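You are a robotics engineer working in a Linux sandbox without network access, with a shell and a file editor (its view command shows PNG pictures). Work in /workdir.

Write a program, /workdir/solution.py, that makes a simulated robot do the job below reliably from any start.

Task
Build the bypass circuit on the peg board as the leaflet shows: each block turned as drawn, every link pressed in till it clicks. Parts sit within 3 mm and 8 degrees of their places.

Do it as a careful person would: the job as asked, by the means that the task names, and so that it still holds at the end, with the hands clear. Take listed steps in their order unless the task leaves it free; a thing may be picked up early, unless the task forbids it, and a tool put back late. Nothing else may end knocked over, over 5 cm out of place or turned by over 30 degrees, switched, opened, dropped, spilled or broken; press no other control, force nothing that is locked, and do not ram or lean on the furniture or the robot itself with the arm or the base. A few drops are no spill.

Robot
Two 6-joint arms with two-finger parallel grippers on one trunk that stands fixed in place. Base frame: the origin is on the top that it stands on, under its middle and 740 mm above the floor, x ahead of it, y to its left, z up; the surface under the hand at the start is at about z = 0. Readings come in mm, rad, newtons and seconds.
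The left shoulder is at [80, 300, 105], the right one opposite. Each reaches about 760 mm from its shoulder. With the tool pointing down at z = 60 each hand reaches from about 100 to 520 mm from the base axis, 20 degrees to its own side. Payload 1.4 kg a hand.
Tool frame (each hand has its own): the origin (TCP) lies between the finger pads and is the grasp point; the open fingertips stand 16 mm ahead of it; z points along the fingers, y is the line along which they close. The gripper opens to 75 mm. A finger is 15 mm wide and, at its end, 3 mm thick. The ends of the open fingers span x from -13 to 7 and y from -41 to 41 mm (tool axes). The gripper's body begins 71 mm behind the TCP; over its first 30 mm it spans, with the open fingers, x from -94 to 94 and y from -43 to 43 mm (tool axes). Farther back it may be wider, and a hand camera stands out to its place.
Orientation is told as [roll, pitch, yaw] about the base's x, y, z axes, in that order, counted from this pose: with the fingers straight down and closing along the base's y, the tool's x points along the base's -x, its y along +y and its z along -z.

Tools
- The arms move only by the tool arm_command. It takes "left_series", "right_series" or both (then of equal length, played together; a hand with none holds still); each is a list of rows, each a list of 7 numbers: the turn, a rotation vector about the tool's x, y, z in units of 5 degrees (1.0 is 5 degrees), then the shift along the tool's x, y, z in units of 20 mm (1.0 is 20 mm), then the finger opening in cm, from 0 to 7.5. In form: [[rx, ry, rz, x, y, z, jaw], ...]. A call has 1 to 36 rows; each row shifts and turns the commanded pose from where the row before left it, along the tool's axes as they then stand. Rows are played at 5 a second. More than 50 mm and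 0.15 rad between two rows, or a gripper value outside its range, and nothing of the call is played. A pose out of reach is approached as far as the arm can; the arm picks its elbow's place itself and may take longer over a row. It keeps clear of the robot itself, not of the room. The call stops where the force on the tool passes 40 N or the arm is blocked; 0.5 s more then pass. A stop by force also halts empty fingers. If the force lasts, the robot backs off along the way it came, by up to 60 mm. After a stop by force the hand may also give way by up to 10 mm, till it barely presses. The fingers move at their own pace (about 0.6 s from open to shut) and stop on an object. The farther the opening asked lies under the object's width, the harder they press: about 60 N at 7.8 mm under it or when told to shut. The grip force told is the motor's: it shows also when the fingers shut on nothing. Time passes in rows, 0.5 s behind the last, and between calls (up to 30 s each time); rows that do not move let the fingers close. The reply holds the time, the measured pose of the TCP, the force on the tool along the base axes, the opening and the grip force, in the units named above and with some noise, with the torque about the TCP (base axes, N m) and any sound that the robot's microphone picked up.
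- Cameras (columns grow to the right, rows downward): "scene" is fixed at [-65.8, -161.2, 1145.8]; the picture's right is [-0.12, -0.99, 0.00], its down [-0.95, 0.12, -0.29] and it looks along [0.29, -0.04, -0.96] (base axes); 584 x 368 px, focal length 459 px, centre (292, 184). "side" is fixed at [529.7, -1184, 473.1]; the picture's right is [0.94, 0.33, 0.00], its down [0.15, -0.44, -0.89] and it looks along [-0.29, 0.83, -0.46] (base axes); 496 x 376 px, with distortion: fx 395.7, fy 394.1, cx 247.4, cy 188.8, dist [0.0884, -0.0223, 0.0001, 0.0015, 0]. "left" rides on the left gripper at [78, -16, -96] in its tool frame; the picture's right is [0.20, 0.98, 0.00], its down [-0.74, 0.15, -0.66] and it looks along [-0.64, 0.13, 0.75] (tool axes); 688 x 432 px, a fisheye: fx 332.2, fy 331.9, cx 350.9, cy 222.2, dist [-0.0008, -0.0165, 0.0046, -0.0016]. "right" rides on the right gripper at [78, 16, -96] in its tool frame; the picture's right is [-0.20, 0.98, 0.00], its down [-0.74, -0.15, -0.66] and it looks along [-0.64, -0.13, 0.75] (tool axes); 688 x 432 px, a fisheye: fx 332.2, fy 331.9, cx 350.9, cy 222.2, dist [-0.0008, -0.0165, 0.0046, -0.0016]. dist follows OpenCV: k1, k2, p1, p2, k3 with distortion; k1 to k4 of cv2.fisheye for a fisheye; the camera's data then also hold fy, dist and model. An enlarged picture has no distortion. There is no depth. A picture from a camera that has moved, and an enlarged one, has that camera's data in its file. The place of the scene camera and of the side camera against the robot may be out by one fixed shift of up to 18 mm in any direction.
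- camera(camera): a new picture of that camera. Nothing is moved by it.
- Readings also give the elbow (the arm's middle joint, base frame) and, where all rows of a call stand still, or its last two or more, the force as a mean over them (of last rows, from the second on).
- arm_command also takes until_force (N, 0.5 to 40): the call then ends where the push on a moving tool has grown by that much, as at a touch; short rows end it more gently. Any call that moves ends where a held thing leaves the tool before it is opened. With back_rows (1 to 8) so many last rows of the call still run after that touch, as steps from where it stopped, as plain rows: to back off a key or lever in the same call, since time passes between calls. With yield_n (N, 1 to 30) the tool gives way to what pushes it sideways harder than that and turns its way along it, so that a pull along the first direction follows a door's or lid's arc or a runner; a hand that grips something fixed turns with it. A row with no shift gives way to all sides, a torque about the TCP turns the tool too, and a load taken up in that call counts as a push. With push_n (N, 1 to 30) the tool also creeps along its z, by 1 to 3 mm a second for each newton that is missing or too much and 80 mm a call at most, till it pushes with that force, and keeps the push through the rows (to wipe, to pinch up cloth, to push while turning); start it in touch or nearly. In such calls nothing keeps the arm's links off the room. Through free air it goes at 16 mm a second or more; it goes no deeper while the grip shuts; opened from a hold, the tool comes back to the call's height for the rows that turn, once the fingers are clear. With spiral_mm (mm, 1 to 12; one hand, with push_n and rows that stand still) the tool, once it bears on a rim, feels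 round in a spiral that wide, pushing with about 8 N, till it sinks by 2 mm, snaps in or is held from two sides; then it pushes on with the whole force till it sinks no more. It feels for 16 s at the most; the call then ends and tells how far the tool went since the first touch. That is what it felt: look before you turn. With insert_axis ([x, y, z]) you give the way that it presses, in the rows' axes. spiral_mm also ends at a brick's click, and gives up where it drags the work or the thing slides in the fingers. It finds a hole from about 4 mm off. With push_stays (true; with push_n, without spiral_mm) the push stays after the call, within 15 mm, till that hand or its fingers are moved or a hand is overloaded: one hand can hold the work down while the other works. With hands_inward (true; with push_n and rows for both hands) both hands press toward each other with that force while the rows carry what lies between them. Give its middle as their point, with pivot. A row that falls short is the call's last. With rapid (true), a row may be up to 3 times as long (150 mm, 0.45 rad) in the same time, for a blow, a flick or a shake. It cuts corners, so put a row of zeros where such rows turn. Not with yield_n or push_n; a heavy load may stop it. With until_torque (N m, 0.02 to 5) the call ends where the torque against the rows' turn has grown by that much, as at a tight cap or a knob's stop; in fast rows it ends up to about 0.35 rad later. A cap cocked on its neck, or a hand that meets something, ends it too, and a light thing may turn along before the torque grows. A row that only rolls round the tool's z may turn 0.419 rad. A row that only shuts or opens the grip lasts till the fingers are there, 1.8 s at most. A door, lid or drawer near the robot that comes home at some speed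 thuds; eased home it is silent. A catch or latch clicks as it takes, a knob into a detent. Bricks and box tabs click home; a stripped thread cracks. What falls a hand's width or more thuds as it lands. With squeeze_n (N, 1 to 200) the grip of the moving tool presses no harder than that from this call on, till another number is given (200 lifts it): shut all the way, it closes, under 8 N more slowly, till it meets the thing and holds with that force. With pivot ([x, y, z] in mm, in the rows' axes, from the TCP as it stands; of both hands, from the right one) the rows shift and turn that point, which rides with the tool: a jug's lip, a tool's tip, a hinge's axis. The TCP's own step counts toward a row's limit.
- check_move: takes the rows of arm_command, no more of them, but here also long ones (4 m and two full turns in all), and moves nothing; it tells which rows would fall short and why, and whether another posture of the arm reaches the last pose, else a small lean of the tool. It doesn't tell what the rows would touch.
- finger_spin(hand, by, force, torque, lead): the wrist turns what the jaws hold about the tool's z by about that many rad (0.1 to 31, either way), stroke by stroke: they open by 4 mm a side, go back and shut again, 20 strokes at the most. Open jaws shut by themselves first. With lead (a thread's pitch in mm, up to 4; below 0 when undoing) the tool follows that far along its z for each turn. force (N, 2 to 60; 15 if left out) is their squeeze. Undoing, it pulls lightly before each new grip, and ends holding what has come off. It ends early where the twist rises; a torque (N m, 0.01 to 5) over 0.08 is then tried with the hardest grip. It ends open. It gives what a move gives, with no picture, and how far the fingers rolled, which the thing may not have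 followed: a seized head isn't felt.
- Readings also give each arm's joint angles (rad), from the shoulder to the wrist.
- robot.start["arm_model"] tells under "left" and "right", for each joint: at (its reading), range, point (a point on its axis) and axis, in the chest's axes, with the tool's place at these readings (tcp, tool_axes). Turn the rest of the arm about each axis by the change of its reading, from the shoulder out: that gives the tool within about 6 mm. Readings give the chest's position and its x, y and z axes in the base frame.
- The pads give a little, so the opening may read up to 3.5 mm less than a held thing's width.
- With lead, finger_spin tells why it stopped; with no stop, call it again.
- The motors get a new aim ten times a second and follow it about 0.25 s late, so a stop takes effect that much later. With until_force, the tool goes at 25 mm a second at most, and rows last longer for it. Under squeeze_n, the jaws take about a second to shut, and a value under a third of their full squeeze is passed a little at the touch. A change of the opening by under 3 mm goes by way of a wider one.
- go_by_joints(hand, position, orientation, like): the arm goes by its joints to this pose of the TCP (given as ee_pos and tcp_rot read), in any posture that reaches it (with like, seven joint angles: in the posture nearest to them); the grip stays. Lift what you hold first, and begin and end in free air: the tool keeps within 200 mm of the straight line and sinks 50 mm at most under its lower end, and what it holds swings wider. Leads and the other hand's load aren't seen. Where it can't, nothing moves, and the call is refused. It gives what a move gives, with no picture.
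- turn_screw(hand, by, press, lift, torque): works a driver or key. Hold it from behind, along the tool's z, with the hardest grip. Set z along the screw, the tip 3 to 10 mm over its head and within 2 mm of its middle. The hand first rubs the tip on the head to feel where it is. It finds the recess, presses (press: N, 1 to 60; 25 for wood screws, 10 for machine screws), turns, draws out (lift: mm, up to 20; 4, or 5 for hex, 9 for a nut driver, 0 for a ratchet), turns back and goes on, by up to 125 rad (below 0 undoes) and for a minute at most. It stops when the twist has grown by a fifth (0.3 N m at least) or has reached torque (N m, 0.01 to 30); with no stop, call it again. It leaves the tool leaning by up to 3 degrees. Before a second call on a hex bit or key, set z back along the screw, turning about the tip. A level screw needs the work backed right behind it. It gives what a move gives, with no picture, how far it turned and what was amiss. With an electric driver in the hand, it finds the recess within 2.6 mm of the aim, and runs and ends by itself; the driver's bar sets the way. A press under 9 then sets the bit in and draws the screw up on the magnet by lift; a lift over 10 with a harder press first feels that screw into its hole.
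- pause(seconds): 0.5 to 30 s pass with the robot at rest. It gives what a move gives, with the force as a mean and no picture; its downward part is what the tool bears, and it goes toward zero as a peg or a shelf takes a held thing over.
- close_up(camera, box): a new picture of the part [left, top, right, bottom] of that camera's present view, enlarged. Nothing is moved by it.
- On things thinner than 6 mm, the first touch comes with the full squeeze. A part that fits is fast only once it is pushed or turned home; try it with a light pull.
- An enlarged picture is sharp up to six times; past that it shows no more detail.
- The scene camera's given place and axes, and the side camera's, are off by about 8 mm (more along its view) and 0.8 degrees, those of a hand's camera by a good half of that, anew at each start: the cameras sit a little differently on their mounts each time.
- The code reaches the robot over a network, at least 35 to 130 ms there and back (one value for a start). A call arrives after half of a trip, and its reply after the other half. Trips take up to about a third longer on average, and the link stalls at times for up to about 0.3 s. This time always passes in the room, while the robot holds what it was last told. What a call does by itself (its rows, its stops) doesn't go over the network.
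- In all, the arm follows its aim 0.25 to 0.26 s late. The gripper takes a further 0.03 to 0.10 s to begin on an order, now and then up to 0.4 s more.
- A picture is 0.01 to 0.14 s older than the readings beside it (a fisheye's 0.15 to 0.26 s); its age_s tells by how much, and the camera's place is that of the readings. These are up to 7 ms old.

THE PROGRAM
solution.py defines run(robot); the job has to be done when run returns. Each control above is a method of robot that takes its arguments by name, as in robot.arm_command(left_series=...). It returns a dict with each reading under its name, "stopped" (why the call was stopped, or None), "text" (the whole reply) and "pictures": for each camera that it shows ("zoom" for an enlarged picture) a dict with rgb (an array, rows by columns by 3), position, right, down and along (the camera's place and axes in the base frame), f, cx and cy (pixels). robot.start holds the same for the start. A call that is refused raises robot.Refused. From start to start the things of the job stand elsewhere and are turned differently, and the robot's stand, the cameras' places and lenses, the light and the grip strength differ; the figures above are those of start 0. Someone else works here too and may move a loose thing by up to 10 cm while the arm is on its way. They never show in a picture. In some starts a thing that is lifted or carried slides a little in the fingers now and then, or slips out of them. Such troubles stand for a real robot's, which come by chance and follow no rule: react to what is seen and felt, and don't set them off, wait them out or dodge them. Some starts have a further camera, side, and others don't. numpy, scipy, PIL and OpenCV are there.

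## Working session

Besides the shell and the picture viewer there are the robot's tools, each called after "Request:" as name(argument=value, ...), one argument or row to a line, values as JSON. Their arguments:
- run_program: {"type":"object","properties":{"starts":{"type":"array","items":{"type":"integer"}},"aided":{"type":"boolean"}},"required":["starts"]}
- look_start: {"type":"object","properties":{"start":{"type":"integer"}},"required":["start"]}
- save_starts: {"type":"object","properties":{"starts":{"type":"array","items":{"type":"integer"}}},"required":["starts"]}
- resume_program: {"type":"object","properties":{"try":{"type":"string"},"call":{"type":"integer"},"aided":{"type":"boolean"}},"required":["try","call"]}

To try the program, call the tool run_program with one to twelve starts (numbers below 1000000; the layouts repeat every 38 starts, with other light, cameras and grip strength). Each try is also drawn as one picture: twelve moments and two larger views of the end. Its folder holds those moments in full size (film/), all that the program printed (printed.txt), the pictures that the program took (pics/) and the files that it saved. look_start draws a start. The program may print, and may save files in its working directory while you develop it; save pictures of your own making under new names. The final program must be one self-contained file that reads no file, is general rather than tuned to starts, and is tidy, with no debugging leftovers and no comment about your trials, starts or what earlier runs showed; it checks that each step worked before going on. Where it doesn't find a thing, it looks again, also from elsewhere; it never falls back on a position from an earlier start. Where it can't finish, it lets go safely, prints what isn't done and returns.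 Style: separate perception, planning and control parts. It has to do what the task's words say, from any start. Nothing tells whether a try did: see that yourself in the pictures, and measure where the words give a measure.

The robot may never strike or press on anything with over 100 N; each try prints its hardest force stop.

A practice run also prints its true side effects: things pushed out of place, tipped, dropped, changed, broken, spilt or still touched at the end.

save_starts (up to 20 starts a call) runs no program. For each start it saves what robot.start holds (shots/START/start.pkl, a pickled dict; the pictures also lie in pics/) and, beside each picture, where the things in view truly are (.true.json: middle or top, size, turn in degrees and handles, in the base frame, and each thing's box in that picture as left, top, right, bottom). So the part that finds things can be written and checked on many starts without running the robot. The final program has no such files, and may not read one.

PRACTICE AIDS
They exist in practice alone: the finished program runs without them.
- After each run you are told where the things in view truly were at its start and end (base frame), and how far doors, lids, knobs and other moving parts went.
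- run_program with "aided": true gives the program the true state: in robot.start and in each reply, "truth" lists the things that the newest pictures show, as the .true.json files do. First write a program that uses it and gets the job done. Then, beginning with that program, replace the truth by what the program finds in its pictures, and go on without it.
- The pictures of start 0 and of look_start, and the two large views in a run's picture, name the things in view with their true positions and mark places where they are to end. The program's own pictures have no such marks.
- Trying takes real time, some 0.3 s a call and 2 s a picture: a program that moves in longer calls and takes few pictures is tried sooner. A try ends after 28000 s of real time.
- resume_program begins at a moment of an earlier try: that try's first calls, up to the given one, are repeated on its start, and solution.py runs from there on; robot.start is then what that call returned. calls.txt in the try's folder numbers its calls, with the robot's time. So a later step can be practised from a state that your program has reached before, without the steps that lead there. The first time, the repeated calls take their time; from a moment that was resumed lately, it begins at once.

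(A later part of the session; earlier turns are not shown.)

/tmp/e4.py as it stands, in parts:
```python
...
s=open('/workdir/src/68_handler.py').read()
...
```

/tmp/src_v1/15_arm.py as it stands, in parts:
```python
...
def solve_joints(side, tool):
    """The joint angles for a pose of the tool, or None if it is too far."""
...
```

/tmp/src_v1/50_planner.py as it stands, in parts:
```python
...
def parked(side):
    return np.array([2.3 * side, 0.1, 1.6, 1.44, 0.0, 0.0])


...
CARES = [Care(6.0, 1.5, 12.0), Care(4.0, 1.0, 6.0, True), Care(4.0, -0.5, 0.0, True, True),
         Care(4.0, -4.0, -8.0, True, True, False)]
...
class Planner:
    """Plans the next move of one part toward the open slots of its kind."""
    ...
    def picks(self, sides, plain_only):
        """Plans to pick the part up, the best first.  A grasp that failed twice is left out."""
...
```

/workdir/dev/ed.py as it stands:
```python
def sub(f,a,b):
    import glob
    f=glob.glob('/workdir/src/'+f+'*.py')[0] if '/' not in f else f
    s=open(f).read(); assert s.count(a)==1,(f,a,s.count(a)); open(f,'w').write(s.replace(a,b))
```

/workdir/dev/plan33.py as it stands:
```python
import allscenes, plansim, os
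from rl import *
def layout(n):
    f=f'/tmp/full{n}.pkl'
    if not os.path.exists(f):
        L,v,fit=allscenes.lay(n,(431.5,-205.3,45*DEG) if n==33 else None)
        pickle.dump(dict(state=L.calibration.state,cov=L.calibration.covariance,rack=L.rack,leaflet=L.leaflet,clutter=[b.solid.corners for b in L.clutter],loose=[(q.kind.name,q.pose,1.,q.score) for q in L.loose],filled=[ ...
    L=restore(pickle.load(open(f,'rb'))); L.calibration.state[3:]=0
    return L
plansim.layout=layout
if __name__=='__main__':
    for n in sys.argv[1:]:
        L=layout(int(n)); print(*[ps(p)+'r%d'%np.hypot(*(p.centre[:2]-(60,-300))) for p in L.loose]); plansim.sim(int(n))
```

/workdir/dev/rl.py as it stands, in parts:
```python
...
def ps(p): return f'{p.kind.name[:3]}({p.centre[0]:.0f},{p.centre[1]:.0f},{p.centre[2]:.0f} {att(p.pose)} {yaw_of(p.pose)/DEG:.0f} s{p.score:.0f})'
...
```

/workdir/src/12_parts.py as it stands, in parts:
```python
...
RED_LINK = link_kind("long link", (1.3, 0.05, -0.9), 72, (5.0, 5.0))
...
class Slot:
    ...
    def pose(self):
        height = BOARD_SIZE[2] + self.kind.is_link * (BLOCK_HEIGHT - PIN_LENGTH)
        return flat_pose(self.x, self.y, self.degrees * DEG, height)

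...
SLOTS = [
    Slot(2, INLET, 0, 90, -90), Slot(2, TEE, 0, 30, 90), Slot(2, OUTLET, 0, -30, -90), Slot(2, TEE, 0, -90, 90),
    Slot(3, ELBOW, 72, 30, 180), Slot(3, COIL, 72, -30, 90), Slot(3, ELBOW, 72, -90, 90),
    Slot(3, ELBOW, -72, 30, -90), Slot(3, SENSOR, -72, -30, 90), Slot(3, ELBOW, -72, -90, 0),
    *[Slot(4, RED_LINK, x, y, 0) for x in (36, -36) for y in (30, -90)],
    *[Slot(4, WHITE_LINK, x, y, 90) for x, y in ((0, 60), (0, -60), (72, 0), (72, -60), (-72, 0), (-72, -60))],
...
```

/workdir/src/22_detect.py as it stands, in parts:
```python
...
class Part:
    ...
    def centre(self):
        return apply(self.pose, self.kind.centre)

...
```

```bash
cd /workdir/dev && export OMP_NUM_THREADS=1 && python3 - <<'EOF'
from ed import sub
sub('45','''        for lean, overlap, slide in itertools.product((0, -14, 14, -28, 26, -38, -46), (1.0, 0.6), slides):
''','''        for lean, overlap, slide in itertools.product(LEANS, (1.0, 0.6), slides):
''')
sub('45','''@dataclass(eq=False)
class Grasp:''','''LEANS = (0, -14, 14, -28, 26, 33, -38, 39, -46)      # degrees; below zero, the camera is the hand's low side


@dataclass(eq=False)
class Grasp:''')
EOF
timeout 500 python3 plan33.py 33 | tail -1; cat > reach.py <<'EOF'
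from plan33 import *
L=layout(33); J={s:parked(s) for s in (1,-1)}
far=[p for p in L.loose if p.kind is RED_LINK and p.centre[0]>700]
for p in far:
    print(ps(p))
    for i,care in enumerate(CARES):
        t=time.time(); P=Planner(L,p,[s for s in SLOTS if s.step==4],J,care); pk=P.picks((-1,),False)
        def d(q):
            T=p.pose@q.grasp.entry; j=solve_joints(-1,T)
            return f'ax{q.grasp.axis} lean{np.degrees(np.arccos(-T[2,2])):.0f}{"B" if T[2,0]>0 else "C"} z{T[2,3]:.0f} c{q.cost:.1f} elb{j[2]:.2f} sp{q.grasp.span-q.grasp.width:.0f}'
        print('  care',i,len(pk),'%.1fs'%(time.time()-t),*map(d,pk[:3]),sep=' | ')
EOF
python3 reach.py
```

```text
33 19 15s/2s R R R Rc1(5) R(2) R R R R R(3) R R R R R R(2)>R RH^244^208>R Rc2(8)>R Rc3(13)>R STUCK[('long link', array([ 744., -476.,   12.]), 'up')] 
lon(739,-309,12 up 132 s222)
  care | 0 | 0 | 0.0s
  care | 1 | 0 | 0.0s
  care | 2 | 11 | 0.3s | ax1 lean54C z24 c10.6 elb0.93 sp15 | ax1 lean54C z28 c11.8 elb0.92 sp15 | ax1 lean54C z24 c12.1 elb0.87 sp15
  care | 3 | 28 | 0.3s | ax1 lean53C z24 c10.1 elb0.84 sp12 | ax1 lean54C z24 c10.6 elb0.93 sp15 | ax1 lean53C z24 c11.6 elb0.77 sp12
lon(744,-476,12 up 105 s162)
  care | 0 | 0 | 0.0s
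  care | 1 | 0 | 0.0s
  care | 2 | 0 | 0.3s
  care | 3 | 0 | 0.3s
lon(756,-246,12 up 41 s96)
  care | 0 | 0 | 0.0s
  care | 1 | 0 | 0.0s
  care | 2 | 0 | 0.3s
  care | 3 | 2 | 0.3s | ax1 lean53C z28 c36.0 elb0.88 sp15 | ax1 lean53C z28 c40.6 elb0.80 sp15
```

```bash
cd /workdir/dev; ls; ls src; wc -l src/*
```

```text
__pycache__
allscenes.py
boardfit.pkl
boardfit2.pkl
build.py
data.py
dims.py
ed.py
ends.py
ends2.py
env.py
errm.py
errm2.py
errm3.py
errm4.py
errm5.py
escape.py
exp1.py
exp2.py
exp3.py
exp4.py
exp5.py
expbase.py
fing0.py
fing1.py
fitboard.py
hand.py
hints.py
inhand.py
kin.py
lib0.py
linkm.py
lint.py
loads.py
m1.png
m2.png
miss.py
miss2.py
mont.py
nopath.py
ortho0.py
plan33.py
plansim.py
pushes.py
pushtruth.py
reach.py
refit.py
reparts.py
rl.py
runscene.py
sag.py
scenes.py
selfm.py
selfm2.py
selfm3.py
selfm4.py
servo.py
show.py
showlog.py
stats.py
stress.py
t.py
t2.py
t3.py
t4.py
t5.py
tableortho.py
tight.py
trace.py
trench.py
why.py
wc: 'src/*': No such file or directory
```

```bash
cd /workdir/dev; cat src/00_head* src/12_parts* src/45_grasps*
```

```text
cat: 'src/00_head*': No such file or directory
cat: 'src/12_parts*': No such file or directory
cat: 'src/45_grasps*': No such file or directory
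```

```bash
cd /workdir; ls; ls src; wc -l src/*; cat src/00_head* src/12_parts* src/45_grasps*
```

```text
dev
pics
runs
shots
solution.py
src
start0
00_head.py
10_shapes.py
12_parts.py
15_arm.py
20_vision.py
22_detect.py
35_layout.py
40_room.py
45_grasps.py
50_planner.py
60_control.py
65_scout.py
68_handler.py
70_job.py
   139 src/00_head.py
   152 src/10_shapes.py
   187 src/12_parts.py
   157 src/15_arm.py
   217 src/20_vision.py
   278 src/22_detect.py
   269 src/35_layout.py
   161 src/40_room.py
   116 src/45_grasps.py
   223 src/50_planner.py
   192 src/60_control.py
   206 src/65_scout.py
   145 src/68_handler.py
   177 src/70_job.py
  2619 total
"""Build the bypass circuit on the peg board.

Perception finds the board and the parts by fitting their shapes to the edges in the pictures, and learns the arms'
errors from every view of the board.  Planning chooses a part, a hand and a grasp, and a way past everything else;
a part that lies the wrong way up goes by way of the other hand.  Control picks each part, measures it in the hand,
seats it and checks the result: a link by its click, and every part by a look.

Lengths are in mm and angles in rad.  Poses are 4 x 4 matrices.
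"""
import collections
import contextlib
import functools
import itertools
import math
from dataclasses import dataclass, field, replace

import cv2
import numpy as np
from scipy.spatial import ConvexHull
from scipy.spatial.transform import Rotation


# ======================================================================
# Geometry
# ======================================================================

DEG = np.pi / 180
DOWNWARD = np.array([0.0, 0.0, -1.0])


def turn(vector):
    return Rotation.from_rotvec(vector).as_matrix()


def turn_vector(matrix):
    return Rotation.from_matrix(matrix).as_rotvec()


def rot_x(angle):
    c, s = np.cos(angle), np.sin(angle)
    return np.array([[1, 0, 0], [0, c, -s], [0, s, c]])


def rot_y(angle):
    c, s = np.cos(angle), np.sin(angle)
    return np.array([[c, 0, s], [0, 1, 0], [-s, 0, c]])


def rot_z(angle):
    c, s = np.cos(angle), np.sin(angle)
    return np.array([[c, -s, 0], [s, c, 0], [0, 0, 1]])


def pose(rotation=np.eye(3), position=(0, 0, 0)):
    result = np.eye(4)
    result[:3, :3] = rotation
    result[:3, 3] = position
    return result


def shift(x, y, z):
    return pose(position=(x, y, z))


def flat_pose(x, y, yaw, z=0.0):
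    return pose(rot_z(yaw), (x, y, z))


def lifted(frame, height):
    return shift(0, 0, height) @ frame


def backed(tool, distance):
    return tool @ shift(0, 0, -distance)


def inverse(frame):
    return pose(frame[:3, :3].T, -frame[:3, :3].T @ frame[:3, 3])


def apply(frame, points):
    return np.asarray(points) @ frame[:3, :3].T + frame[:3, 3]


def twist_pose(twist):
    """The pose of a twist: a rotation vector followed by a shift."""
    return pose(turn(twist[:3]), twist[3:])


def pose_twist(frame):
    return np.concatenate([turn_vector(frame[:3, :3]), frame[:3, 3]])


def pose_gap(a, b):
    """The distance and the angle between two poses."""
    twist = pose_twist(inverse(a) @ b)
    return np.linalg.norm(twist[3:]), np.linalg.norm(twist[:3])


def poses_between(start, end, distance, angle):
    """Poses along a straight line, without its start, no farther apart than the distance and the angle."""
    swing, way = turn_vector(start[:3, :3].T @ end[:3, :3]), end[:3, 3] - start[:3, 3]
    count = int(max(np.linalg.norm(way) / distance, np.linalg.norm(swing) / angle)) + 1
    return [pose(start[:3, :3] @ turn(swing * share), start[:3, 3] + way * share)
            for share in np.arange(1, count + 1) / count]


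def adjoint(frame):
    """The matrix that takes a twist from this frame into the one that it stands in."""
    rotation = frame[:3, :3]
    return np.block([[rotation, np.zeros((3, 3))], [np.cross(frame[:3, 3], rotation.T).T, rotation]])


def turn_onto(a, b):
    """The least turn that takes one unit vector onto another."""
    return turn(unit(np.cross(a, b)) * np.arccos(np.clip(a @ b, -1, 1)))


def yaw_of(frame):
    return np.arctan2(frame[1, 0], frame[0, 0])


def wrap(angle, period=2 * np.pi):
    return (angle + period / 2) % period - period / 2


def lengths(vectors):
    return np.sqrt(np.einsum("...i,...i", vectors, vectors))


def unit(vectors):
    return vectors / (lengths(vectors)[..., None] + 1e-12)


def spread(tilt, yaw, sideways, height):
    """Standard deviations of a twist, from degrees and mm."""
    return np.array([tilt * DEG, tilt * DEG, yaw * DEG, sideways, sideways, height])


# ======================================================================
# The kit, the leaflet's plan and the gripper
# ======================================================================

BLOCK_WIDTH, BLOCK_HEIGHT, SOCKET_WIDTH, PORT = 40.0, 18.0, 18.8, 13.0
LINK_WIDTH, LINK_HEIGHT, PIN_LENGTH, PIN_RADIUS = 12.0, 18.0, 7.0, 2.5
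BOARD_SIZE = np.array([204.0, 244.0, 12.0])
TABLE_CORNER = np.array([420.0, 700.0])      # from the board, which is screwed to the table's middle
RACK_SIZE = np.array([216.0, 168.0, 12.0])
LEAFLET_WIDTH, LEAFLET_LENGTH, LEAFLET_LEAN = 424.0, 304.0, 0.5
PEG_WIDTH, PEG_HEIGHT, PEG_CHAMFER = 18.0, 7.0, 1.6
PRINT_SCALE = 10


def block_print(ports, discs=(), strips=(), width=3.6):
    """The bright print on a block's top, as a picture with x to the right and y down."""
    def pixels(points):
        return np.round((np.array(points, float) + BLOCK_WIDTH / 2) * PRINT_SCALE - 0.5).astype(np.int32)

    image = np.zeros((int(BLOCK_WIDTH * PRINT_SCALE),) * 2, np.uint8)
    for a, b, *own_width in strips:
        a, b = np.array(a, float), np.array(b, float)
        across = unit(b - a)[::-1] * [1, -1] * (own_width[0] if own_width else width) / 2
        cv2.fillConvexPoly(image, pixels([a - across, a + across, b + across, b - across]), 255)
    rings = [(port, 5.15, 255) for port in ports] + [(port, 3.35, 0) for port in ports]
    for centre, radius, value in [(*disc, 255) for disc in discs] + rings:
        cv2.circle(image, tuple(map(int, pixels(centre))), round(radius * PRINT_SCALE), value, -1)
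    return image


def print_outline(image):
    """The lines round the print."""
    points, tangents = [], []
    for contour in cv2.findContours(image, cv2.RETR_LIST, cv2.CHAIN_APPROX_NONE)[0]:
        line = (contour[::-1, 0] + 0.5) / PRINT_SCALE - BLOCK_WIDTH / 2
        points.append(line[::PRINT_SCALE])
        tangents.append(unit(np.roll(line, -5, 0) - np.roll(line, 5, 0))[::PRINT_SCALE])
    return Marks(np.insert(np.concatenate(points), 2, BLOCK_HEIGHT, 1), np.insert(np.concatenate(tangents), 2, 0, 1),
                 facing=1)


def socket_outline():
    """The rim of the hole in a block's underside."""
    lines = np.array([np.array([(along, SOCKET_WIDTH / 2, 0), (1, 0, 0)]) @ rot_z(quarter * np.pi / 2)
                      for quarter in range(4) for along in np.linspace(-8, 8, 12)])
    return Marks(lines[:, 0], lines[:, 1], polarity=0, facing=-1)


@dataclass(eq=False)
class Kind:
    """A kind of part.  Its frame stands on the table under the upright part's middle."""
    name: str
    shape: Shape
    colour: tuple             # against the table, as logarithms: red over green, blue over green, brightness
    size: np.ndarray
    period: float             # the turn about z after which it looks the same
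    is_link: bool
    close_shapes: list        # true enough for an enlarged picture, one for each way round that shows there

    def __post_init__(self):
        self.bounds = standing_box(self.size, spacing=6.0)
        self.berth = standing_box(self.size + (26, 26, 10), spacing=10.0)   # the room that seating it takes

    @property
    def widths(self):
        """The size of its body, without pins."""
        return self.size - [0, 0, self.is_link * PIN_LENGTH]

    @property
    def centre(self):
        """The middle of its body."""
        return np.array([0, 0, (self.size[2] + self.is_link * PIN_LENGTH) / 2])


def block_kind(name, colour, period, image):
    body = rounded_box(BLOCK_WIDTH, BLOCK_WIDTH, 0, BLOCK_HEIGHT, (0.6, 0.6), 0.5, creases=False)
    size = np.array([BLOCK_WIDTH, BLOCK_WIDTH, BLOCK_HEIGHT])
    shape = Shape([body], [print_outline(image), socket_outline()], [standing_box(size)])
    return Kind(name, shape, colour, size, period, False, [shape])


def link_kind(name, colour, pitch, corners):
    span = pitch - 2 * PORT
    size = np.array([span + LINK_WIDTH, LINK_WIDTH, LINK_HEIGHT])
    body = rounded_box(size[0], LINK_WIDTH, PIN_LENGTH, LINK_HEIGHT, (3.5, 3.5), 1.1, spacing=1.0)
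    pin = [(radius * np.cos(angle), radius * np.sin(angle), z) for angle in np.arange(10) * np.pi / 5
           for radius, z in ((1.1, 0), (PIN_RADIUS, 1.6), (PIN_RADIUS, PIN_LENGTH))]
    pins = [Solid(np.add(pin, (x, 0, 0)), spacing=1.0, creases=False) for x in (-span / 2, span / 2)]
    cover = box([-size[0] / 2, -LINK_WIDTH / 2, PIN_LENGTH], [size[0] / 2, LINK_WIDTH / 2, size[2]])
    close_shapes = [Shape([rounded_box(size[0], LINK_WIDTH, PIN_LENGTH, LINK_HEIGHT, ends, 0.55, spacing=0.7), *pins])
                    for ends in sorted({corners, corners[::-1]})]
    return Kind(name, Shape([body, *pins], covers=[cover]), colour, size, np.pi, True, close_shapes)


EAST, NORTH, WEST, SOUTH, MIDDLE = (PORT, 0), (0, PORT), (-PORT, 0), (0, -PORT), (0, 0)
WELL_PRINT = block_print([EAST], [((-7.2, 0), 9.2)], [(MIDDLE, EAST)])
COIL_STRIPS = [(WEST, (-3.9, 0)), ((-5, 0), (-5, 15.4)), ((-5, 14.3), (0, 14.3)), ((0, 15.4), (0, -15.4)),
               ((0, -14.3), (5, -14.3)), ((5, -15.4), (5, 0)), ((3.9, 0), EAST)]

INLET = block_kind("inlet block", (-0.47, 0.65, -0.6), 2 * np.pi, WELL_PRINT)
OUTLET = block_kind("outlet block", (0.38, 0.72, -0.48), 2 * np.pi, WELL_PRINT)
TEE = block_kind("tee block", (0.24, -1.25, -0.42), 2 * np.pi,
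                 block_print([EAST, NORTH, SOUTH], strips=[(MIDDLE, EAST), (NORTH, SOUTH)]))
ELBOW = block_kind("elbow block", (0.68, -0.78, -0.52), 2 * np.pi,
                   block_print([EAST, NORTH], strips=[(MIDDLE, EAST), (MIDDLE, NORTH)]))
COIL = block_kind("coil block", (-0.72, -0.45, -0.73), np.pi, block_print([EAST, WEST], strips=COIL_STRIPS, width=2.2))
SENSOR = block_kind("sensor block", (0.04, 0.07, -1.18), np.pi,
                    block_print([EAST, WEST], strips=[(WEST, EAST), ((0, -14.4), (0, 14.4), 10.4)]))
WHITE_LINK = link_kind("short link", (0.055, 0.03, 0.2), 60, (2.8, 5.0))
RED_LINK = link_kind("long link", (1.3, 0.05, -0.9), 72, (5.0, 5.0))


@dataclass(eq=False)
class Slot:
    """Where the leaflet puts a part.  The board's x points away from the robot, its y to the left."""
    step: int
    kind: Kind
    x: float
    y: float
    degrees: float

    @property
    def pose(self):
        height = BOARD_SIZE[2] + self.kind.is_link * (BLOCK_HEIGHT - PIN_LENGTH)
        return flat_pose(self.x, self.y, self.degrees * DEG, height)

    def lies_on(self, other):
        return self.kind.is_link > other.kind.is_link and math.dist((self.x, self.y), (other.x, other.y)) < BLOCK_WIDTH

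    def __str__(self):
        return f"{self.kind.name} at ({self.x}, {self.y}) on the board"


SLOTS = [
    Slot(2, INLET, 0, 90, -90), Slot(2, TEE, 0, 30, 90), Slot(2, OUTLET, 0, -30, -90), Slot(2, TEE, 0, -90, 90),
    Slot(3, ELBOW, 72, 30, 180), Slot(3, COIL, 72, -30, 90), Slot(3, ELBOW, 72, -90, 90),
    Slot(3, ELBOW, -72, 30, -90), Slot(3, SENSOR, -72, -30, 90), Slot(3, ELBOW, -72, -90, 0),
    *[Slot(4, RED_LINK, x, y, 0) for x in (36, -36) for y in (30, -90)],
    *[Slot(4, WHITE_LINK, x, y, 90) for x, y in ((0, 60), (0, -60), (72, 0), (72, -60), (-72, 0), (-72, -60))],
]

PLATE = Shape([rounded_box(*BOARD_SIZE[:2], 0, BOARD_SIZE[2], (2.0, 2.0), 1.5, spacing=3.0, creases=False)],
              covers=[standing_box(BOARD_SIZE, spacing=6.0)])
PEG = Shape([Solid([(sx * half, sy * half, z) for sx in (-1, 1) for sy in (-1, 1) for half, z in (
    (PEG_WIDTH / 2, 0), (PEG_WIDTH / 2, PEG_HEIGHT - PEG_CHAMFER), (PEG_WIDTH / 2 - PEG_CHAMFER, PEG_HEIGHT))])])
RACK = Shape([standing_box(RACK_SIZE, spacing=3.0)])
TAB = standing_box((26, 24, 6))
LEAFLET_TOP = LEAFLET_LENGTH * np.array([np.sin(LEAFLET_LEAN), 0, np.cos(LEAFLET_LEAN)])
LEAFLET = Shape([Solid([(x + depth, y, z) for x, _, z in (np.zeros(3), LEAFLET_TOP) for depth in (0, 1)
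                        for y in (-LEAFLET_WIDTH / 2, LEAFLET_WIDTH / 2)], spacing=6.0, creases=False)])
LEAFLET_STAND = Solid([(x, y, z) for x, _, z in (np.zeros(3), LEAFLET_TOP, (LEAFLET_TOP[0] + 30, 0, 0))
                       for y in (-LEAFLET_WIDTH / 2, LEAFLET_WIDTH / 2)], spacing=20.0)
WALL = box((TABLE_CORNER[0], -1500, 0), (TABLE_CORNER[0] + 300, 1500, 900), spacing=1e4)
MAST = [Body(solid, np.eye(4), 3.0) for solid in (
    Solid([(55 * np.cos(a), 55 * np.sin(a), z) for a in np.arange(12) * np.pi / 6 for z in (0, 45)], spacing=18.0),
    coarse_box((-38, -38, 0), (38, 38, 100)),
    Solid([(x + dx, dy, z) for x, z in ((0, 90), (-210, 580)) for dx in (-24, 24) for dy in (-22, 22)], spacing=18.0))]
ARM_PLATES = [Body(coarse_box((-38, -102, 0), (38, 102, 4)), shift(60, 300 * side, 0)) for side in (-1, 1)]

# A finger in the tool's frame, with y counted outward from half the opening.
FINGER_SECTIONS = [  # z, least x, most x, least y, most y
    (16, -7, 6, -0.2, 2.8), (-11, -30, 6.2, 0.9, 7.6), (-46, -66, 6.2, 2.2, 22.5), (-62, -66, 6.2, 2.2, 26)]
FINGER_EDGES = np.array([
    [(5.73, -0.24, 15.61), (6.0, 2.69, 16.37)], [(6.0, 2.69, 16.37), (6.05, 7.58, -11.0)],
    [(6.05, 7.58, -11.0), (6.21, 22.12, -46.15)], [(-50.33, 2.15, -34.0), (-6.88, -0.32, 14.52)]])
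FINGER_PIECES = {side: [Solid([(x, side * y, z) for z, *limits in pair for x in limits[:2] for y in limits[2:]])
                        for pair in zip(FINGER_SECTIONS, FINGER_SECTIONS[1:])] for side in (-1, 1)}
PALM = box((-96, -66, -101), (8, 66, -52))
FINGERTIP, PADS, PAD_GIVE = 16.0, np.array([-2.0, 0.0, 10.0]), 1.1


def finger_silhouette(opening):
    """The outline that the open fingers show to their camera."""
    points, tangents = [], []
    for side, (a, b) in itertools.product((-1, 1), FINGER_EDGES):
        for share in np.linspace(0.1, 0.9, 2 + int(np.linalg.norm(b - a) / 2)):
            points.append((a + share * (b - a) + [0, opening / 2, 0]) * [1, side, 1])
            tangents.append(unit(b - a) * [side, 1, side])
    return Shape([], [Marks(np.array(points), np.array(tangents))])


def gripper_blockers(tool, opening, margin=1.0):
    """The gripper as it hides things from a camera."""
    return [Body(PALM, tool, margin)] + [Body(piece, tool @ shift(0, side * opening / 2, 0), margin)
                                         for side, pieces in FINGER_PIECES.items() for piece in pieces]


# ======================================================================
# Planning: grasps and handovers
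# ======================================================================

LEANS = (0, -14, 14, -28, 26, 33, -38, 39, -46)      # degrees; below zero, the camera is the hand's low side


@dataclass(eq=False)
class Grasp:
    pose: np.ndarray          # of the tool, in the part's frame
    axis: int                 # the part's axis along which the fingers close
    width: float
    cost: float = 0.0
    entry: np.ndarray = None  # the tool's pose before the fingers close, which may turn the part
    span: float = None        # the width that the part shows to the fingers then
    is_measured: bool = False

    def __post_init__(self):
        if self.entry is None:
            self.entry, self.span = self.pose, self.width


def grasps(kind, part_pose):
    """The ways to pinch a part from above, the best first."""
    down = -part_pose[2, :3]
    found = []
    for axis, sign in itertools.product(range(3), (1, -1)):
        if abs(down[axis]) > np.sin(28 * DEG):
            continue
        closing = sign * np.eye(3)[axis]
        ahead = unit(down - down[axis] * np.eye(3)[axis])
        across = np.cross(closing, ahead)
        half_depth, half_length = 0.5 / np.max(np.abs([ahead, across]) / kind.widths, 1)
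        is_narrow = half_length < 10 or (kind.is_link and axis == 2)      # an end, or the room between the pins
        slides = (0, -3, 3) if is_narrow else (0, -8, 8, -15, 15) if kind.is_link else (0, -8, 8)
        for lean, overlap, slide in itertools.product(LEANS, (1.0, 0.6), slides):
            axes = np.stack([across, closing, ahead], 1) @ rot_y(lean * DEG)
            lowest = max(ahead @ axes @ [x, 0, FINGERTIP] for x in (-7, 6))
            pad = across @ axes @ PADS
            depth = overlap * min(2 * half_depth - 2.8, 13.0) - half_depth
            position = kind.centre + (depth - lowest) * ahead + (slide - pad) * across
            found.append(Grasp(pose(axes, position), axis, kind.widths[axis],
                               (lean / 20) ** 2 + 5 * (1 - overlap) + 1.5 * bool(slide) + 1.5 * (abs(slide) > 10)))
    return sorted(found, key=lambda grasp: grasp.cost)


def varied(grasp, yaw=0.0, roll=0.0, one_gap=0.0, other_gap=0.0):
    """A variant of a grasp that meets the part at an angle, in degrees, or with more room beside each finger.

    The fingers turn the part square and centre it as they close.
    """
    closing, pads = grasp.pose[:3, 1], apply(grasp.pose, PADS)
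    along = np.eye(3)[np.argmax(np.abs(grasp.pose[:3, 2]))]
    rotation = turn(along * yaw * DEG) @ turn(np.cross(closing, along) * roll * DEG)
    entry = pose(rotation, pads - rotation @ pads) @ grasp.pose @ shift(0, (one_gap - other_gap) / 2, 0)
    span = grasp.width + 30 * math.sin(abs(yaw) * DEG) + 12 * math.sin(abs(roll) * DEG) + one_gap + other_gap
    return replace(grasp, entry=entry, span=span, cost=grasp.cost + (abs(yaw) + abs(roll)) / 10)


def skew_limits(kind, grasp):
    """The yaw and the roll up to which closing fingers turn a part square."""
    return (0, 0) if kind.is_link and grasp.axis == 0 else (30, 20 * kind.is_link)


def skewed(kind, grasp):
    yaw, roll = skew_limits(kind, grasp)
    return [varied(grasp, *angles) for angles in itertools.product({0, -yaw, -yaw / 2, yaw / 2, yaw}, {0, -roll, roll})]


def eased(kind, grasp, crowding):
    """The variant of a grasp that is the least crowded, by a search along one change at a time."""
    yaw, roll = skew_limits(kind, grasp)
    low, high = np.array([-yaw, -roll, -2.5, -2.5]), np.array([yaw, roll, 8, 8])
    best, least = np.zeros(4), crowding(grasp)
    for share, index, sign in itertools.product((0.25, 0.25, 0.12, 0.12, 0.06), (2, 3, 0, 1), (1, -1)):
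        changes = np.clip(best + sign * share * (high - low) * np.eye(4)[index], low, high)
        if np.any(changes != best) and (value := crowding(varied(grasp, *changes))) < least:
            best, least = changes, value
    return varied(grasp, *best)


MEETING_TURNS = Rotation.random(1500, random_state=0).as_matrix()
MEETING_GAP, MEETING_RUN = 9.0, 45.0


def hands_fit(giver, given, taker, taken):
    """The room that two hands leave each other on one part, in the handover and on their ways out."""
    least = 10.0
    for give, take, back, forth in ((0, 1, 0, 0), (0, 1, 0, 12), (1, 0, 0, 0), (1, 0, 12, 0)):
        a = hand_bodies(giver, given.pose @ shift(0, 0, -back), given.width + 2 * MEETING_GAP * give)
        b = hand_bodies(taker, taken.pose @ shift(0, 0, -forth), taken.width + 2 * MEETING_GAP * take)
        least = min(Room(a).clearance(b, least), Room(b).clearance(a, least))
    return least


def find_meeting(giver, given, taker, taken, room):
    """A pose in the air at which one arm can take a part from the other, or None."""
    options = []
    for position, rotation in itertools.product(((260, 0, 140), (330, 0, 140), (280, 0, 200)), MEETING_TURNS):
        place = pose(rotation, position)
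        tools = place @ given.pose, place @ taken.pose
        if max(tool[2, 2] for tool in tools) > 0.2 or (tools[0][1, 2] - tools[1][1, 2]) * giver.side > 0:
            continue
        joints = [posture.joints_for(tool @ shift(0, 0, -back), 0.12)
                  for posture, tool in zip((giver, taker), tools) for back in (0, MEETING_RUN)]
        if all(angles is not None for angles in joints):
            options.append((position[2] / 100 + np.abs(np.array(joints)[:, 3:]).max(), place, joints))
    for _, place, joints in sorted(options, key=lambda option: option[0])[:40]:
        giving, taking = arm_bodies(giver.side, joints[0], 75), arm_bodies(taker.side, joints[2], 75)
        apart = min(Room(a).clearance(b[:6], 25) for a, b in ((giving, taking), (taking, giving)))
        if apart >= 25 and all(posture.clearance(room, angles, 15) >= 15
                               for posture, angles in zip((giver, giver, taker, taker), joints)):
            return place
    return None
```

```bash
cd /workdir; cat src/50_planner*; cat dev/plan33.py dev/reach.py
```

```text
# ======================================================================
# Planning: which part goes where, by which hand
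# ======================================================================

HOVER = 35.0
SPOT = Solid([(46 * np.cos(a), 46 * np.sin(a), z) for a in np.arange(12) * np.pi / 6 for z in (1, 20)], spacing=12.0)


def parked(side):
    return np.array([2.3 * side, 0.1, 1.6, 1.44, 0.0, 0.0])


def looking_width(grasp):
    """An opening at which the camera sees the whole part between the fingers."""
    return min(75.0, grasp.span + 44)


@dataclass(frozen=True)
class Care:
    """How much room a grasp has to leave."""
    gap: float                # between the open finger and the part
    clearance: float          # to everything else
    leeway: float             # before the robot itself bars the move
    eases: bool = False
    skews: bool = False
    spares_loose_parts: bool = True


CARES = [Care(6.0, 1.5, 12.0), Care(4.0, 1.0, 6.0, True), Care(4.0, -0.5, 0.0, True, True),
         Care(4.0, -4.0, -8.0, True, True, False)]


@dataclass
class Delivery:
    """Where a held part goes: into a slot, onto the table, or to the other hand."""
    target: np.ndarray
    cost: float
    slot: Slot = None
    taken: Grasp = None


@dataclass
class Plan:
    part: Part
    side: int
    grasp: Grasp
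    care: Care
    hover: np.ndarray         # joint angles above the grasp
    cost: float


def resting(kind, part_pose):
    """The part laid squarely on the table at the origin, the same side up."""
    up = part_pose[2, :3]
    axis = np.argmax(np.abs(up))
    rotation = turn_onto(np.sign(up[axis]) * np.eye(3)[axis], np.array([0.0, 0.0, 1.0]))
    if up[axis] < 0 and axis == 2:
        rotation = rot_x(np.pi)
    centred = pose(rotation, -rotation @ kind.centre)
    return lifted(centred, -apply(centred, kind.bounds.corners)[:, 2].min())


def hanging(kind, grasp):
    """The part as a hand that points straight down holds it, with it or the fingertips on the table."""
    part_pose = pose(DOWN) @ inverse(grasp.pose)
    return lifted(part_pose, max(FINGERTIP, -apply(part_pose, kind.bounds.corners)[:, 2].min()))


class Planner:
    """Plans the next move of one part toward the open slots of its kind."""

    def __init__(self, layout, part, slots, joints, care):
        self.layout, self.part, self.kind, self.joints, self.care = layout, part, part.kind, joints, care
        self.others = [other.body for other in layout.loose if other is not part]
        self.slots = [slot for slot in slots if slot.kind is part.kind and self.is_free(layout.board @ slot.pose, -2.0)]
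        self.postures = {side: Posture(side, layout.calibration.offsets(side)) for side in joints}
        self.rooms = {side: Room(layout.fixed_bodies() + self.others * care.spares_loose_parts
                                 + arm_bodies(-side, parked(-side), 75), floor=-3.0) for side in joints}
        self.surroundings = Room(layout.fixed_bodies() + self.others)
        self.itself = Room([Body(part.kind.shape.covers[0], part.pose)])
        self.upright_grasps = [grasp for grasp in grasps(part.kind, np.eye(4)) if grasp.cost < 2.0]
        self.into_slot = functools.cache(self._into_slot)

    def is_free(self, part_pose, clearance, bodies=()):
        bodies = [*bodies, *self.others]
        return not bodies or Room(bodies).clearance([Body(self.kind.bounds, part_pose)], clearance) >= clearance

    def access(self, side, part_pose, grasp, picking=False):
        """The cost and the hover posture of picking along the fingers or of placing from above, or None."""
        posture, tool = self.postures[side], part_pose @ (grasp.entry if picking else grasp.pose)
        hover = backed(tool, HOVER) if picking else lifted(tool, HOVER)
        if (low := posture.joints_for(tool)) is None or (high := posture.joints_for(hover)) is None:
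            return None
        leeway = min(20.0, trunk_leeway(side, tool), trunk_leeway(side, hover))
        if leeway < self.care.leeway:
            return None
        opening = (grasp.span if picking else grasp.width) + 2 * self.care.gap
        gap = replace(posture, opening=opening).clearance(self.rooms[side], low, 5.0)
        if gap < self.care.clearance or replace(posture, opening=looking_width(grasp)).clearance(
                self.rooms[side], high, 5.0) < self.care.clearance + 2:
            return None
        tightness = 0.6 * (5.0 - gap) + 4 * picking * max(0.0, 1.5 - gap) + 0.15 * (20.0 - leeway)
        return tightness + 0.3 * abs(low[5]) + 1.5 * max(0.0, 0.9 - high[2]), high

    def _into_slot(self, side, grasp):
        """The best way to seat the part as it is held, or None."""
        if self.kind.is_link and (grasp.axis != 1 or grasp.pose[2, 2] > -np.cos(34 * DEG)):
            return None
        options = []
        for slot, yaw in itertools.product(self.slots, np.arange(0, 6, self.kind.period)):
            target = self.layout.board @ slot.pose @ pose(rot_z(yaw))
            if access := self.access(side, target, grasp):
                options.append(Delivery(target, access[0], slot))
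        return min(options, key=lambda option: option.cost, default=None)

    def spots(self, near):
        """Free places on the table, those first that are near a point and the board."""
        places = self.layout.open_table()
        order = np.argsort(np.linalg.norm(places - near[:2], axis=1)
                           + 1.5 * np.linalg.norm(places - self.layout.board[:2, 3], axis=1))
        return (place for place in places[order] if self.surroundings.clearance([Body(SPOT, shift(*place, 0))]) >= 1.0)

    def onto_table(self, side, grasp, rest, onward):
        """A free place where the part can be set down in this rest, or None.

        With `onward`, a hand must be able to seat it from there.
        """
        if (rest @ grasp.pose)[2, 2] > -0.65:
            return None
        seating = [(other, next_grasp) for next_grasp in self.upright_grasps * onward for other in self.postures
                   if self.into_slot(other, next_grasp)]
        if onward and not seating:
            return None
        middle = np.array([330.0, 200.0 * side])
        for place in self.spots(self.part.centre if onward else middle):
            options = []
            for yaw in np.arange(12) * np.pi / 6:
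                target = flat_pose(*place, yaw) @ rest
                if self.postures[side].joints_for(lifted(target @ grasp.pose, HOVER + 20), 0.15) is None:
                    continue
                costs = [next_grasp.cost for other, next_grasp in seating if self.postures[other].joints_for(
                    lifted(target @ next_grasp.pose, HOVER + 20), 0.25) is not None]
                if costs or not onward:
                    options.append((min(costs, default=0.0), yaw, target))
            for _, _, target in sorted(options, key=lambda option: option[:2]):
                next_picks = (self.access(other, target, next_grasp, True) for other, next_grasp in seating)
                if self.access(side, target, grasp) and (not onward or any(next_picks)):
                    return Delivery(target, 8.0)
        return None

    def to_other_hand(self, side, grasp):
        """A handover after which the other hand can stand the part upright, or None."""
        takes = [taken for taken in self.upright_grasps if taken.axis != grasp.axis
                 and (not self.kind.is_link or 0 in (taken.axis, grasp.axis))]
        room = Room(self.layout.fixed_bodies(), floor=25.0)
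        for taken in sorted(takes, key=lambda taken: taken.cost + 3 * (self.into_slot(-side, taken) is None)):
            if hands_fit(side, grasp, -side, taken) > 1.5:
                meeting = find_meeting(self.postures[side], grasp, self.postures[-side], taken, room)
                if meeting is not None:
                    return Delivery(meeting, 8.0, taken=taken)
        return None

    def ways(self):
        """The kinds of delivery as functions of side and grasp, the best first."""
        rest, upright = resting(self.kind, self.part.pose), resting(self.kind, np.eye(4))
        relay = functools.partial(self.onto_table, rest=upright, onward=True)
        aside = [functools.partial(self.onto_table, rest=attitude, onward=False) for attitude in (upright, rest)]
        if self.part.pose[2, 2] > 0.8:
            return [self.into_slot, relay, aside[0]]
        return [self.into_slot, relay, aside[0], self.to_other_hand, aside[1]]

    def delivery(self, side, grasp, may_hand_over):
        """What to do with the part as it is now held, or None."""
        ways = [way for way in self.ways() if may_hand_over or way != self.to_other_hand]
        ways.append(functools.partial(self.onto_table, rest=hanging(self.kind, grasp), onward=False))
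        return next(filter(None, (way(side, grasp) for way in ways)), None)

    def crowding(self, grasp):
        """A measure of how near the open fingers come to the part and to what is round it."""
        hand = hand_bodies(1, self.part.pose @ grasp.entry, grasp.span + 2 * self.care.gap)
        gaps = [room.clearance(finger, 5.0) for room in (self.surroundings, self.itself)
                for finger in (hand[:2], hand[3:5])]
        return sum(math.exp(-gap / 1.5) for gap in gaps) + 0.01 * grasp.cost

    def options(self, sides):
        """The grasps to consider."""
        plain = grasps(self.kind, self.part.pose)
        options = [variant for grasp in plain for variant in (skewed(self.kind, grasp) if self.care.skews else [grasp])]
        if self.care.eases:
            reachable = [grasp for grasp in plain if any(
                self.postures[side].joints_for(self.part.pose @ grasp.pose) is not None for side in sides)]
            options += [eased(self.kind, grasp, self.crowding) for grasp in sorted(reachable, key=self.crowding)[:30]]
        return options

    def picks(self, sides, plain_only):
        """Plans to pick the part up, the best first.  A grasp that failed twice is left out."""
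        picks = []
        for grasp, side in itertools.product(self.options(sides), sides):
            gaps = [pose_gap(miss, self.part.pose @ grasp.entry) for miss in self.part.misses]
            misses = sum(distance < 12 and angle < 10 * DEG for distance, angle in gaps)
            if misses >= 2 or (plain_only and picks and grasp.cost > 2.0):
                continue
            if access := self.access(side, self.part.pose, grasp, True):
                travel = np.abs(access[1] - self.joints[side]).max()
                cost = grasp.cost + access[0] + 0.8 * min(travel, 1.5) + 3 * misses
                picks.append(Plan(self.part, side, grasp, self.care, access[1], cost))
        return sorted(picks, key=lambda pick: pick.cost)

    def plan(self, sides, direct_only):
        """The grasp by one of these hands that leads to the best delivery, or None."""
        picks = self.picks(sides, direct_only)
        direct = [replace(pick, cost=pick.cost + delivery.cost) for pick in picks[:40]
                  if (delivery := self.into_slot(pick.side, pick.grasp))]
        best = min(direct, key=lambda pick: pick.cost, default=None)
        if direct_only or (best and best.cost < picks[0].cost + 8):
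            return best
        for way in self.ways()[1:]:
            for pick in picks[:40 if way == self.to_other_hand else 6]:
                if way(pick.side, pick.grasp):
                    return replace(pick, cost=pick.cost + 8)
        return best


import allscenes, plansim, os
from rl import *
def layout(n):
    f=f'/tmp/full{n}.pkl'
    if not os.path.exists(f):
        L,v,fit=allscenes.lay(n,(431.5,-205.3,45*DEG) if n==33 else None)
        pickle.dump(dict(state=L.calibration.state,cov=L.calibration.covariance,rack=L.rack,leaflet=L.leaflet,clutter=[b.solid.corners for b in L.clutter],loose=[(q.kind.name,q.pose,1.,q.score) for q in L.loose],filled=[],cell_doubts=L.cell_doubts),open(f,'wb'))
    L=restore(pickle.load(open(f,'rb'))); L.calibration.state[3:]=0
    return L
plansim.layout=layout
if __name__=='__main__':
    for n in sys.argv[1:]:
        L=layout(int(n)); print(*[ps(p)+'r%d'%np.hypot(*(p.centre[:2]-(60,-300))) for p in L.loose]); plansim.sim(int(n))
from plan33 import *
L=layout(33); J={s:parked(s) for s in (1,-1)}
far=[p for p in L.loose if p.kind is RED_LINK and p.centre[0]>700]
for p in far:
    print(ps(p))
    for i,care in enumerate(CARES):
        t=time.time(); P=Planner(L,p,[s for s in SLOTS if s.step==4],J,care); pk=P.picks((-1,),False)
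        def d(q):
            T=p.pose@q.grasp.entry; j=solve_joints(-1,T)
            return f'ax{q.grasp.axis} lean{np.degrees(np.arccos(-T[2,2])):.0f}{"B" if T[2,0]>0 else "C"} z{T[2,3]:.0f} c{q.cost:.1f} elb{j[2]:.2f} sp{q.grasp.span-q.grasp.width:.0f}'
        print('  care',i,len(pk),'%.1fs'%(time.time()-t),*map(d,pk[:3]),sep=' | ')
```

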